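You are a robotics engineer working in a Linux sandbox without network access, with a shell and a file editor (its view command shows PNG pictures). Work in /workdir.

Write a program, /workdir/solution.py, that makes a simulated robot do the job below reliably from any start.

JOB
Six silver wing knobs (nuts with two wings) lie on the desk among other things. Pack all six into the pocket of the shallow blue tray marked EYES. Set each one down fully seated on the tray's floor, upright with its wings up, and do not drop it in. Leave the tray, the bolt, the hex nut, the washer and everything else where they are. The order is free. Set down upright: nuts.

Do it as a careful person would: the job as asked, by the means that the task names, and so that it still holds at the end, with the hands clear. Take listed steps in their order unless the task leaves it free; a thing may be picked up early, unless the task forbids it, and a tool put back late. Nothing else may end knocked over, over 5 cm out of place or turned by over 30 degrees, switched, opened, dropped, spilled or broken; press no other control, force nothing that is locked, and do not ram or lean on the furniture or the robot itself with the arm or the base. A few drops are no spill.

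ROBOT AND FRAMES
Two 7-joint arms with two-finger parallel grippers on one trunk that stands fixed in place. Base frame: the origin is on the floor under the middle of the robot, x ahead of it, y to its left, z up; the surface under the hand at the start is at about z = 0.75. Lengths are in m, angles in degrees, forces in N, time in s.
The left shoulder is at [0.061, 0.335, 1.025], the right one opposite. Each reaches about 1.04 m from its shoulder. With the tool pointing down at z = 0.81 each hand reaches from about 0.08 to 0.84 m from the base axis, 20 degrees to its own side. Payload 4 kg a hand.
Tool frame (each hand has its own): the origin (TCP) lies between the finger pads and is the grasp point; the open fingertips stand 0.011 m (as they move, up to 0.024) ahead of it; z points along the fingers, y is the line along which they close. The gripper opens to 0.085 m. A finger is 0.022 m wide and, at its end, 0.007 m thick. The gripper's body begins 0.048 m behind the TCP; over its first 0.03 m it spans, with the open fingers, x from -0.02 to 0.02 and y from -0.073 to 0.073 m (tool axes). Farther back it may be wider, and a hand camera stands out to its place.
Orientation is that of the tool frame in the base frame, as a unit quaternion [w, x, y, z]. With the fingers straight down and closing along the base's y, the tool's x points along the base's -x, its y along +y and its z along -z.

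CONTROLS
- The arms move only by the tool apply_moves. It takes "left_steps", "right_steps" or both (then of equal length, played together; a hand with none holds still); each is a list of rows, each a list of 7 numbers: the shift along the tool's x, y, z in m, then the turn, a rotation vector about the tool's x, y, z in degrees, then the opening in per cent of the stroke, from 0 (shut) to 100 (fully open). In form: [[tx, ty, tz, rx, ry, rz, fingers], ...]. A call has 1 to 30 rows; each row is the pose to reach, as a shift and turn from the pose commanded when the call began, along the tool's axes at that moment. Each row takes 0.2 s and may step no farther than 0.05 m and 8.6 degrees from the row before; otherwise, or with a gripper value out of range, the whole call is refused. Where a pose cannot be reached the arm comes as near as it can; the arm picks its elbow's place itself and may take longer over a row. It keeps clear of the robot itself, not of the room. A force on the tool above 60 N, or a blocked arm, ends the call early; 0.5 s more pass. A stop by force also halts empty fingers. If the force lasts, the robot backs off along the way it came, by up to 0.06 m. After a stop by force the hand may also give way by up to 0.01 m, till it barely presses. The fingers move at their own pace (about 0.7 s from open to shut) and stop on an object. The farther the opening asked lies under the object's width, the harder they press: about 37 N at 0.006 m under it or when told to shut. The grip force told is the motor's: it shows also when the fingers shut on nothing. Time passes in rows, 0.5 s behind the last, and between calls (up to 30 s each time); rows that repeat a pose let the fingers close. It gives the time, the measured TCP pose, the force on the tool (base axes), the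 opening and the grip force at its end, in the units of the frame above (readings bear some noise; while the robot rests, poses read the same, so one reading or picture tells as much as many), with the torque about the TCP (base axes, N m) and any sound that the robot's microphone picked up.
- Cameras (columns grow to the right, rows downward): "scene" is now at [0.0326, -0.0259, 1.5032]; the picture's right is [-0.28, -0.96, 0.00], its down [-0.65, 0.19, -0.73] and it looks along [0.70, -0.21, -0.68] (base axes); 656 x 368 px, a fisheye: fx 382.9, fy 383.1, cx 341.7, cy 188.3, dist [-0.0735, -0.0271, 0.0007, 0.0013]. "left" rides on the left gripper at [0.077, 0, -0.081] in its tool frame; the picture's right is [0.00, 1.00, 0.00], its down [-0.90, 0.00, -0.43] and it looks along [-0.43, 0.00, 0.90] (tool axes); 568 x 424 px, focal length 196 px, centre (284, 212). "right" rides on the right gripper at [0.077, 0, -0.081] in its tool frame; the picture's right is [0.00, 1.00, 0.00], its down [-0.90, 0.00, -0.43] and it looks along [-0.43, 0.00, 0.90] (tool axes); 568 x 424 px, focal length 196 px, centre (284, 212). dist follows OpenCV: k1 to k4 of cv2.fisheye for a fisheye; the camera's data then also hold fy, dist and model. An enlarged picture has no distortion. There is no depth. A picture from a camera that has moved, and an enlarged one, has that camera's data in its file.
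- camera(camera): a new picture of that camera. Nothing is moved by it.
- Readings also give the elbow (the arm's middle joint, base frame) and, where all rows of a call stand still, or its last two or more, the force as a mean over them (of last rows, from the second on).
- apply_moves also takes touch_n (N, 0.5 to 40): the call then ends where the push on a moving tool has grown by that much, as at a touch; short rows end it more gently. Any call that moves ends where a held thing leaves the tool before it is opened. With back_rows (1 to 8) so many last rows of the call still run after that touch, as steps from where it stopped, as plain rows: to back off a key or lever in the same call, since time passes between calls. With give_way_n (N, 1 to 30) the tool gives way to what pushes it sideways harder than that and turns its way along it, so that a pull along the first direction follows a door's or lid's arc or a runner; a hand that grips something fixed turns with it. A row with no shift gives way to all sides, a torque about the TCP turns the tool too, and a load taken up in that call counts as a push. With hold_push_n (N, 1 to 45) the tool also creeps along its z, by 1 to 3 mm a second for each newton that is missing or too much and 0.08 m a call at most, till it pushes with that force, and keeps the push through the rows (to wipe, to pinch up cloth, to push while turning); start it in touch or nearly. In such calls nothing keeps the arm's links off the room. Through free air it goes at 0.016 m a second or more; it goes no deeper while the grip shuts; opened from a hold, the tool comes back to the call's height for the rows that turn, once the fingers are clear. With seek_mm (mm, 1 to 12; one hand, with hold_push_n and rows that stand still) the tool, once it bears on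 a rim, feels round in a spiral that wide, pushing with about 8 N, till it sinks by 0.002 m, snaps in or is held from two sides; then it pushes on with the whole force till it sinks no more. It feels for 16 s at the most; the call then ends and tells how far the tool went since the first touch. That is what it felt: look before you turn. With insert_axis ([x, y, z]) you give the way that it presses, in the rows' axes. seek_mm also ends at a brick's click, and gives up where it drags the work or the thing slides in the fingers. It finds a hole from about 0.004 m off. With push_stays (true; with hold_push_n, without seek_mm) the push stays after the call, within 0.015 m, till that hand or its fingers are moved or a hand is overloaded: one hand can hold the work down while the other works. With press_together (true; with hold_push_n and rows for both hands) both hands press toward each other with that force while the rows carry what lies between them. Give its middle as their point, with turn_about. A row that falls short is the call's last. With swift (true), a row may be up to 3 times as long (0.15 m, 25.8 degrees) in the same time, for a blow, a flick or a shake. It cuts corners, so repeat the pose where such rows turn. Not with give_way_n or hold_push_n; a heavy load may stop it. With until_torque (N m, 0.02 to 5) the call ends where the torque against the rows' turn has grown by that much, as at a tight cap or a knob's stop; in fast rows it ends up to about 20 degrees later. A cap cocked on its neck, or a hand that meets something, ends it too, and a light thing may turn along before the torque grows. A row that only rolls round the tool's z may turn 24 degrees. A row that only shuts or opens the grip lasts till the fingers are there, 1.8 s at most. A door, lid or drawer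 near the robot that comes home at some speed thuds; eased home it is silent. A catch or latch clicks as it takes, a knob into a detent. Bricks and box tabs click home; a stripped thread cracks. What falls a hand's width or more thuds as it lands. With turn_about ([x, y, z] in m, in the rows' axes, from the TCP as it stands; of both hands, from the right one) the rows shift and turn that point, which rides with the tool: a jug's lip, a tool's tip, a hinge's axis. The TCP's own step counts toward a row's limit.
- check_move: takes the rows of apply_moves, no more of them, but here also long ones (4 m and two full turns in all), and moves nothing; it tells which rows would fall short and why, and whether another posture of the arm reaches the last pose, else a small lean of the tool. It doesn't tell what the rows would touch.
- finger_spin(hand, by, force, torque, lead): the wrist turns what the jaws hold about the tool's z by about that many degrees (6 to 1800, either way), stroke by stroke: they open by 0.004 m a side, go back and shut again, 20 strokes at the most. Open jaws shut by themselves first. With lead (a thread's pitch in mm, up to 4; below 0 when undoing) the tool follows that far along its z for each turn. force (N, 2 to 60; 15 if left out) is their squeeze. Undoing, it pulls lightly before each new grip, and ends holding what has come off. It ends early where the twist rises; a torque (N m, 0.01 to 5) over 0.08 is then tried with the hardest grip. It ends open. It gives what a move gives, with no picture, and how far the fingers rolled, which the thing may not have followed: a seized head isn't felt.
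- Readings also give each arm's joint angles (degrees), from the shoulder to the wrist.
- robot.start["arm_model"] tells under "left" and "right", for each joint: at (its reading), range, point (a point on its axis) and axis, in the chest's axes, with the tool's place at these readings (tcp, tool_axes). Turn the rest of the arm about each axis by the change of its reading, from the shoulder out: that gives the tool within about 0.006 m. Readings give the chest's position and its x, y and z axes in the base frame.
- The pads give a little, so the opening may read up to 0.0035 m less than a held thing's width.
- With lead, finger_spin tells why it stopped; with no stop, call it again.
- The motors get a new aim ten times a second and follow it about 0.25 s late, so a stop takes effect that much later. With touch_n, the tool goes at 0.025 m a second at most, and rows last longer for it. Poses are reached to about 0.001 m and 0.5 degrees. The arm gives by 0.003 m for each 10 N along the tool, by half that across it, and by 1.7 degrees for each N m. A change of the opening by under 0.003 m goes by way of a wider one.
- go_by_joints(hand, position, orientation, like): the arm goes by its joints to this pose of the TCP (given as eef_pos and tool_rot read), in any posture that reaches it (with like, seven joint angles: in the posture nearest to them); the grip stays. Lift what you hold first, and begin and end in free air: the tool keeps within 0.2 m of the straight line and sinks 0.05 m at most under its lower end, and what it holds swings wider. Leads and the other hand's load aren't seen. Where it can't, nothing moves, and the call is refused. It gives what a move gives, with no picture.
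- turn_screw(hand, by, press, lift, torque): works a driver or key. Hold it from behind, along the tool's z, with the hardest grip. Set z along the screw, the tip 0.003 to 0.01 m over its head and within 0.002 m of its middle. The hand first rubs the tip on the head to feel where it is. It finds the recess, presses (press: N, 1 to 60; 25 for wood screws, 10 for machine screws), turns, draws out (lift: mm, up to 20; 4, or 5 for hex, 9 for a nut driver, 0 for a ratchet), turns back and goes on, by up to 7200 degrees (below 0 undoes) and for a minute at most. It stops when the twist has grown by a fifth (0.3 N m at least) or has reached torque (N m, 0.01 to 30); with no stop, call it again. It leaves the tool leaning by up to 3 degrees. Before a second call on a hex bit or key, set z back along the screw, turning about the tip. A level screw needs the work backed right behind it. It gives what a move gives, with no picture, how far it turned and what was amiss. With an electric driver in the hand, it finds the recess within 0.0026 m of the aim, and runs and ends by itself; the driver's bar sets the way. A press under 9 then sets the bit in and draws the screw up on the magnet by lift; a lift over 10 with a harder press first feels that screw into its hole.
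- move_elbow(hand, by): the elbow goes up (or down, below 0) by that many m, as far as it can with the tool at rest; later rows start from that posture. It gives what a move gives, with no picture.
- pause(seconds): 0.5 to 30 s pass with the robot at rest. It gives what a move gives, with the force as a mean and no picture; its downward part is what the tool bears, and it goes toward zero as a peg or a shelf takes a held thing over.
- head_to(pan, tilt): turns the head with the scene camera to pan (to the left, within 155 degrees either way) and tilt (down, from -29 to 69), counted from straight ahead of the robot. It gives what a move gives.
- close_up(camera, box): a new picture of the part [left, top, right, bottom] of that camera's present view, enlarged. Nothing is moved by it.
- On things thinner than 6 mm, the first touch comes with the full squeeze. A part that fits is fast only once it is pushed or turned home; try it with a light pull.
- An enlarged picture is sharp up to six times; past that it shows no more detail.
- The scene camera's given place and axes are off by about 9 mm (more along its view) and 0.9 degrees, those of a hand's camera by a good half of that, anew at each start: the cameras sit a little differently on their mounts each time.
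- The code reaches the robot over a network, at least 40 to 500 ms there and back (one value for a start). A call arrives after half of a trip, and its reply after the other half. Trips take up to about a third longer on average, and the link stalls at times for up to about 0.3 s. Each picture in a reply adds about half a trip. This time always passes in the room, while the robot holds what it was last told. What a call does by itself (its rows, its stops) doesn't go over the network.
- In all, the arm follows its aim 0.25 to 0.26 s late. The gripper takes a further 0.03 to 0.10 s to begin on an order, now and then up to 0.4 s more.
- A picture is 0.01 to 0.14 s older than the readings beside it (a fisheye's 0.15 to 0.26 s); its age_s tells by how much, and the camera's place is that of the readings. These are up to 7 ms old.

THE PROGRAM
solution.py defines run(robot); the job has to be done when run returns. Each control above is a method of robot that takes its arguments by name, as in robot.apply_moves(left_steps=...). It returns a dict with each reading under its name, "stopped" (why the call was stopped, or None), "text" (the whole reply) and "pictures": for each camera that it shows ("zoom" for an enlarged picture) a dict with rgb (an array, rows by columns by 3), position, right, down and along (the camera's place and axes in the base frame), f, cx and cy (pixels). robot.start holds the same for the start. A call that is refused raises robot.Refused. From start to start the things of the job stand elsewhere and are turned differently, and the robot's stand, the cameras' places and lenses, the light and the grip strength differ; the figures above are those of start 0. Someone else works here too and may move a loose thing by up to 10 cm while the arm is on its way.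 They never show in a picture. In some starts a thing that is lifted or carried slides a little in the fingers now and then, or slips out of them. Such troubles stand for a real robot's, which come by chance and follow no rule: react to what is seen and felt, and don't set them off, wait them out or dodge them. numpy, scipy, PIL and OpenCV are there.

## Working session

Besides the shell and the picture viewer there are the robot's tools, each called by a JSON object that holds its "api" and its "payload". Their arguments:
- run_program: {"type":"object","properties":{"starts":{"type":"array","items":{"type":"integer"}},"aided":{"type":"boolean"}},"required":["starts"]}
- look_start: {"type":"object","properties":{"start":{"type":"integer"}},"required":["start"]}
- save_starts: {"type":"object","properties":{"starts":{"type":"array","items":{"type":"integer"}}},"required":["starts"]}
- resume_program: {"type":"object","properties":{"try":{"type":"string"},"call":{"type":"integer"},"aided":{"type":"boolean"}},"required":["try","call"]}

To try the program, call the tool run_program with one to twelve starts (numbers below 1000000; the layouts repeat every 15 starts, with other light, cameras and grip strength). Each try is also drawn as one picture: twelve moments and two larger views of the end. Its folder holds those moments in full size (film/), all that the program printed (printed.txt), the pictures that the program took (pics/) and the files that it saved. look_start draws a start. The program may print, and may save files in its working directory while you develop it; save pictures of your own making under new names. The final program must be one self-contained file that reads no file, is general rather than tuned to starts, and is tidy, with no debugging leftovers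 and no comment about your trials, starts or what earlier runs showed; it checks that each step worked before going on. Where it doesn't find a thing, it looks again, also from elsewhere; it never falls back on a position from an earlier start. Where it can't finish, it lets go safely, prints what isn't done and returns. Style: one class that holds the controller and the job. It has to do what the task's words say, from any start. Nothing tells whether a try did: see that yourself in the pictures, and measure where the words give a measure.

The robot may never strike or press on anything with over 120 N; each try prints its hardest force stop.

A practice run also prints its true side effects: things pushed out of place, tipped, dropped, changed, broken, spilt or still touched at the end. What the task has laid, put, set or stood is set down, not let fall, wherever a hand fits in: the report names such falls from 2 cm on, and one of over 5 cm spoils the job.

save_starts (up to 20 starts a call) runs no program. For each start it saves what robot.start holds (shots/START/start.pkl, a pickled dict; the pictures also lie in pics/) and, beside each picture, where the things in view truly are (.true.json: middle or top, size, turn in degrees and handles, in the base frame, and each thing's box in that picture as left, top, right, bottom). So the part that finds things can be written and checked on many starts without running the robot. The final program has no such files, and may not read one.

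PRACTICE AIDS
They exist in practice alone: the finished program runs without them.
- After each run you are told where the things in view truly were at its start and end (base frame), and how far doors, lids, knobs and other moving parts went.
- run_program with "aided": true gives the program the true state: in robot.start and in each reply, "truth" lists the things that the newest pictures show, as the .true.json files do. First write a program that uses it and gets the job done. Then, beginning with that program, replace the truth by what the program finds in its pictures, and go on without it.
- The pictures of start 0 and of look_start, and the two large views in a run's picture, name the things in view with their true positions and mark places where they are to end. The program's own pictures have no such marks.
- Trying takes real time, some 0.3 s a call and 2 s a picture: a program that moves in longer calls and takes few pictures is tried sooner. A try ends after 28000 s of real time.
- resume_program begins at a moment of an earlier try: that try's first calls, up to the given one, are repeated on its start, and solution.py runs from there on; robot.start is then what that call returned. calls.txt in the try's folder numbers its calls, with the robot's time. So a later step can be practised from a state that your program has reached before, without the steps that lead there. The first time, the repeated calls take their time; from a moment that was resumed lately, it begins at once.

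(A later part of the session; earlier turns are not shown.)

View /workdir/dev/miss166.png

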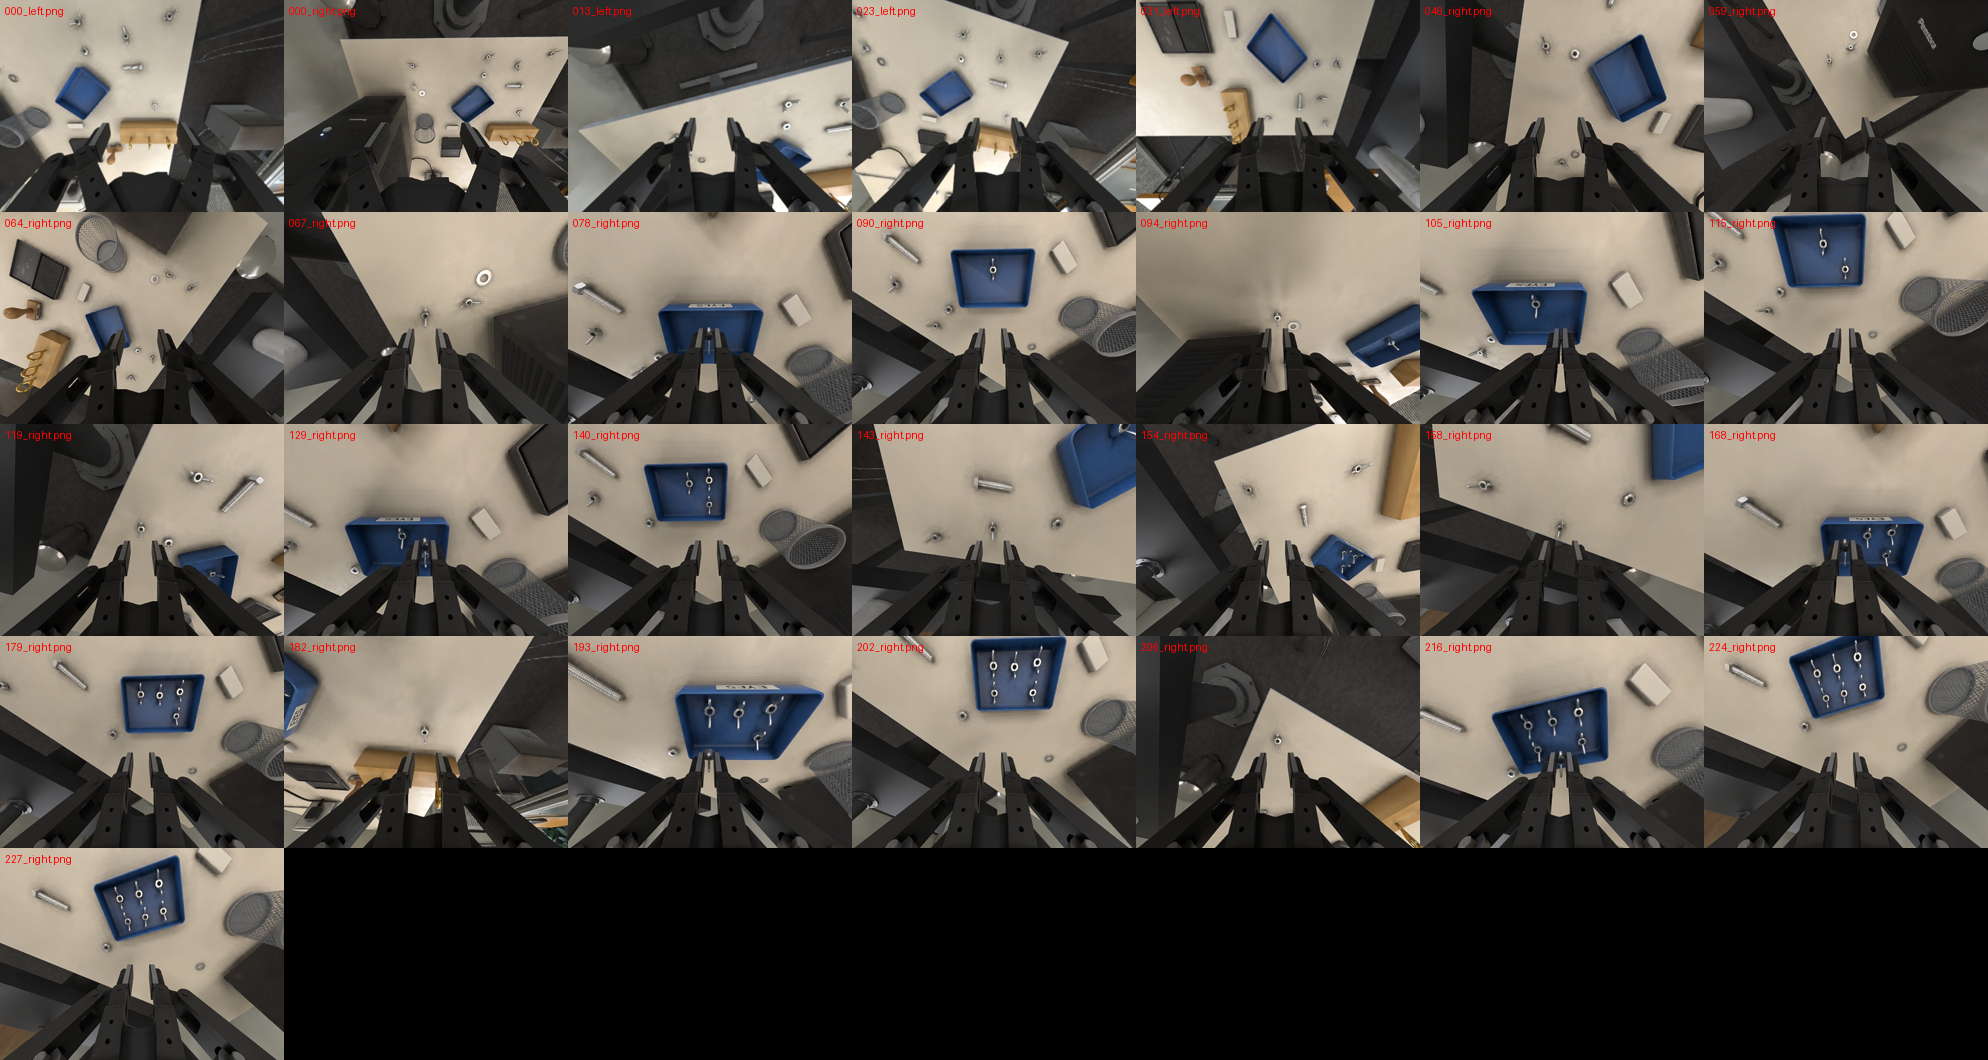

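View /workdir/dev/miss168.png

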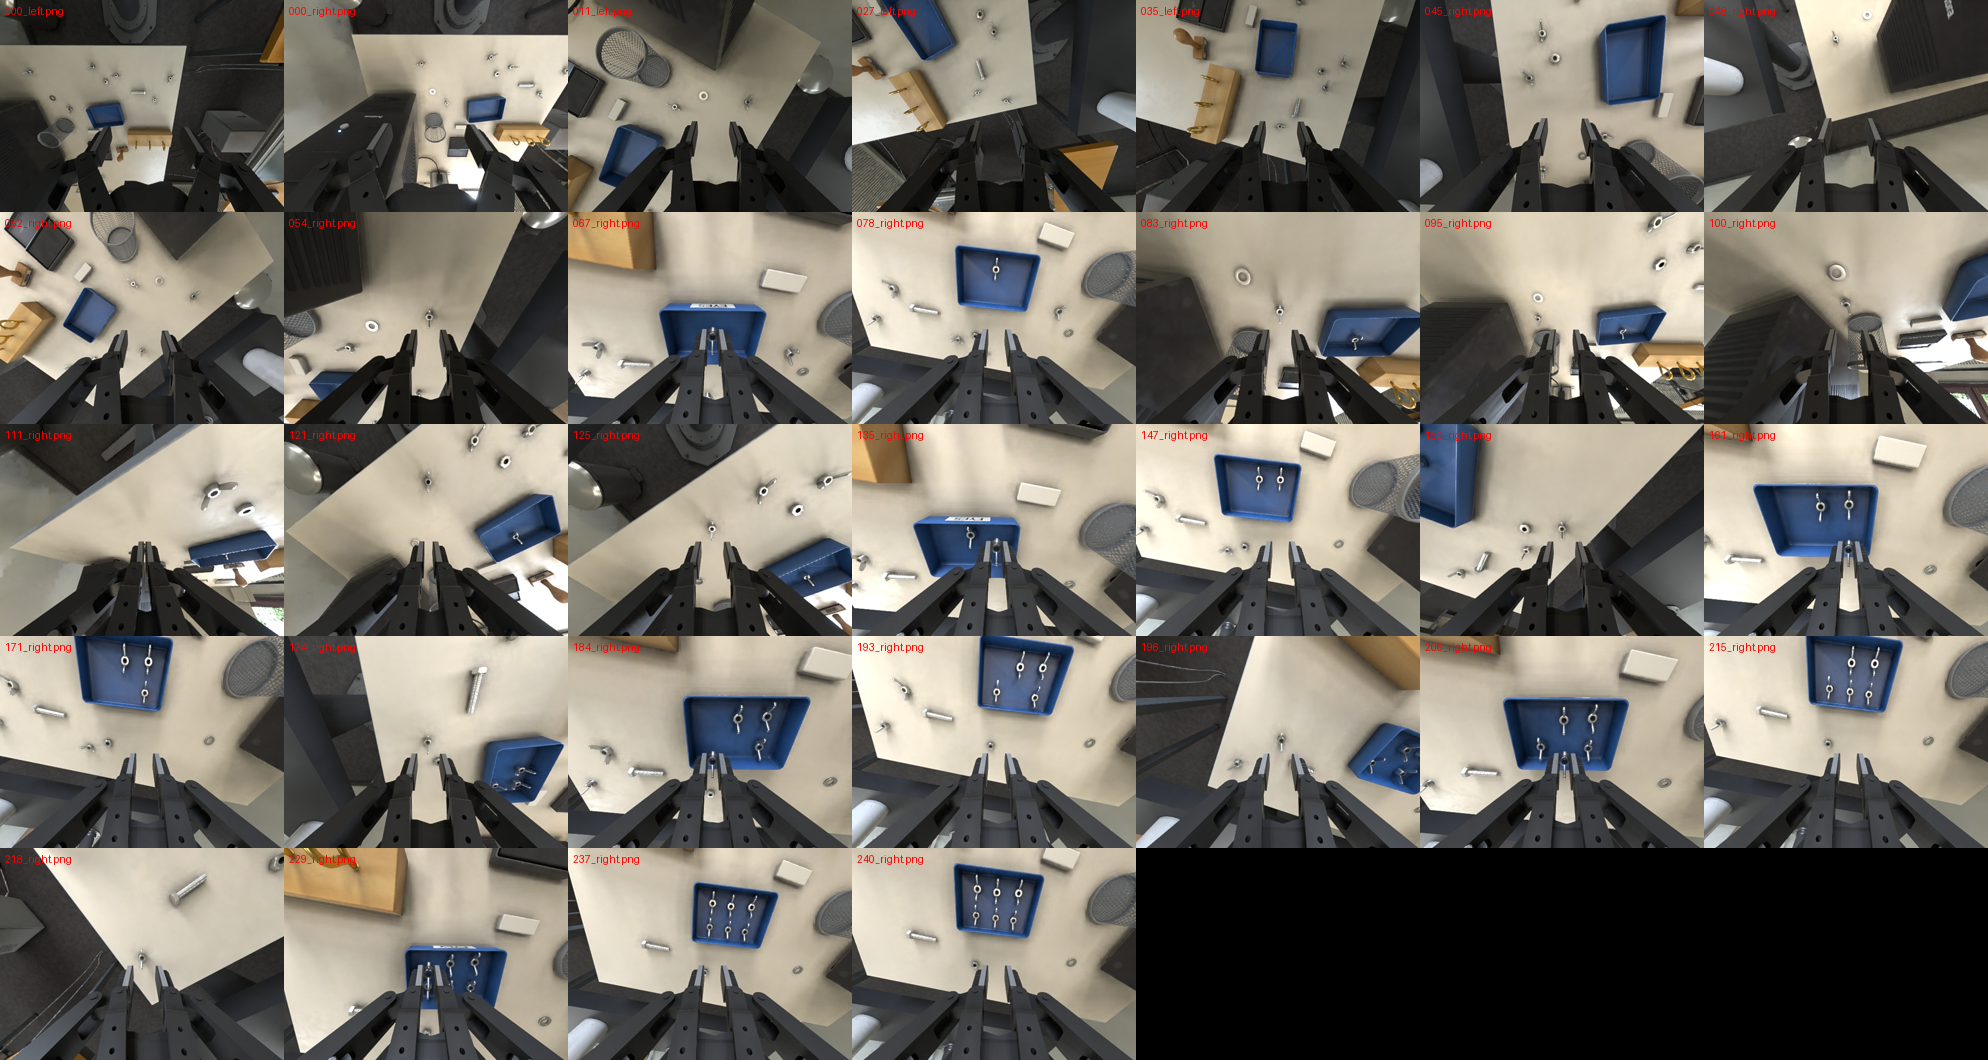

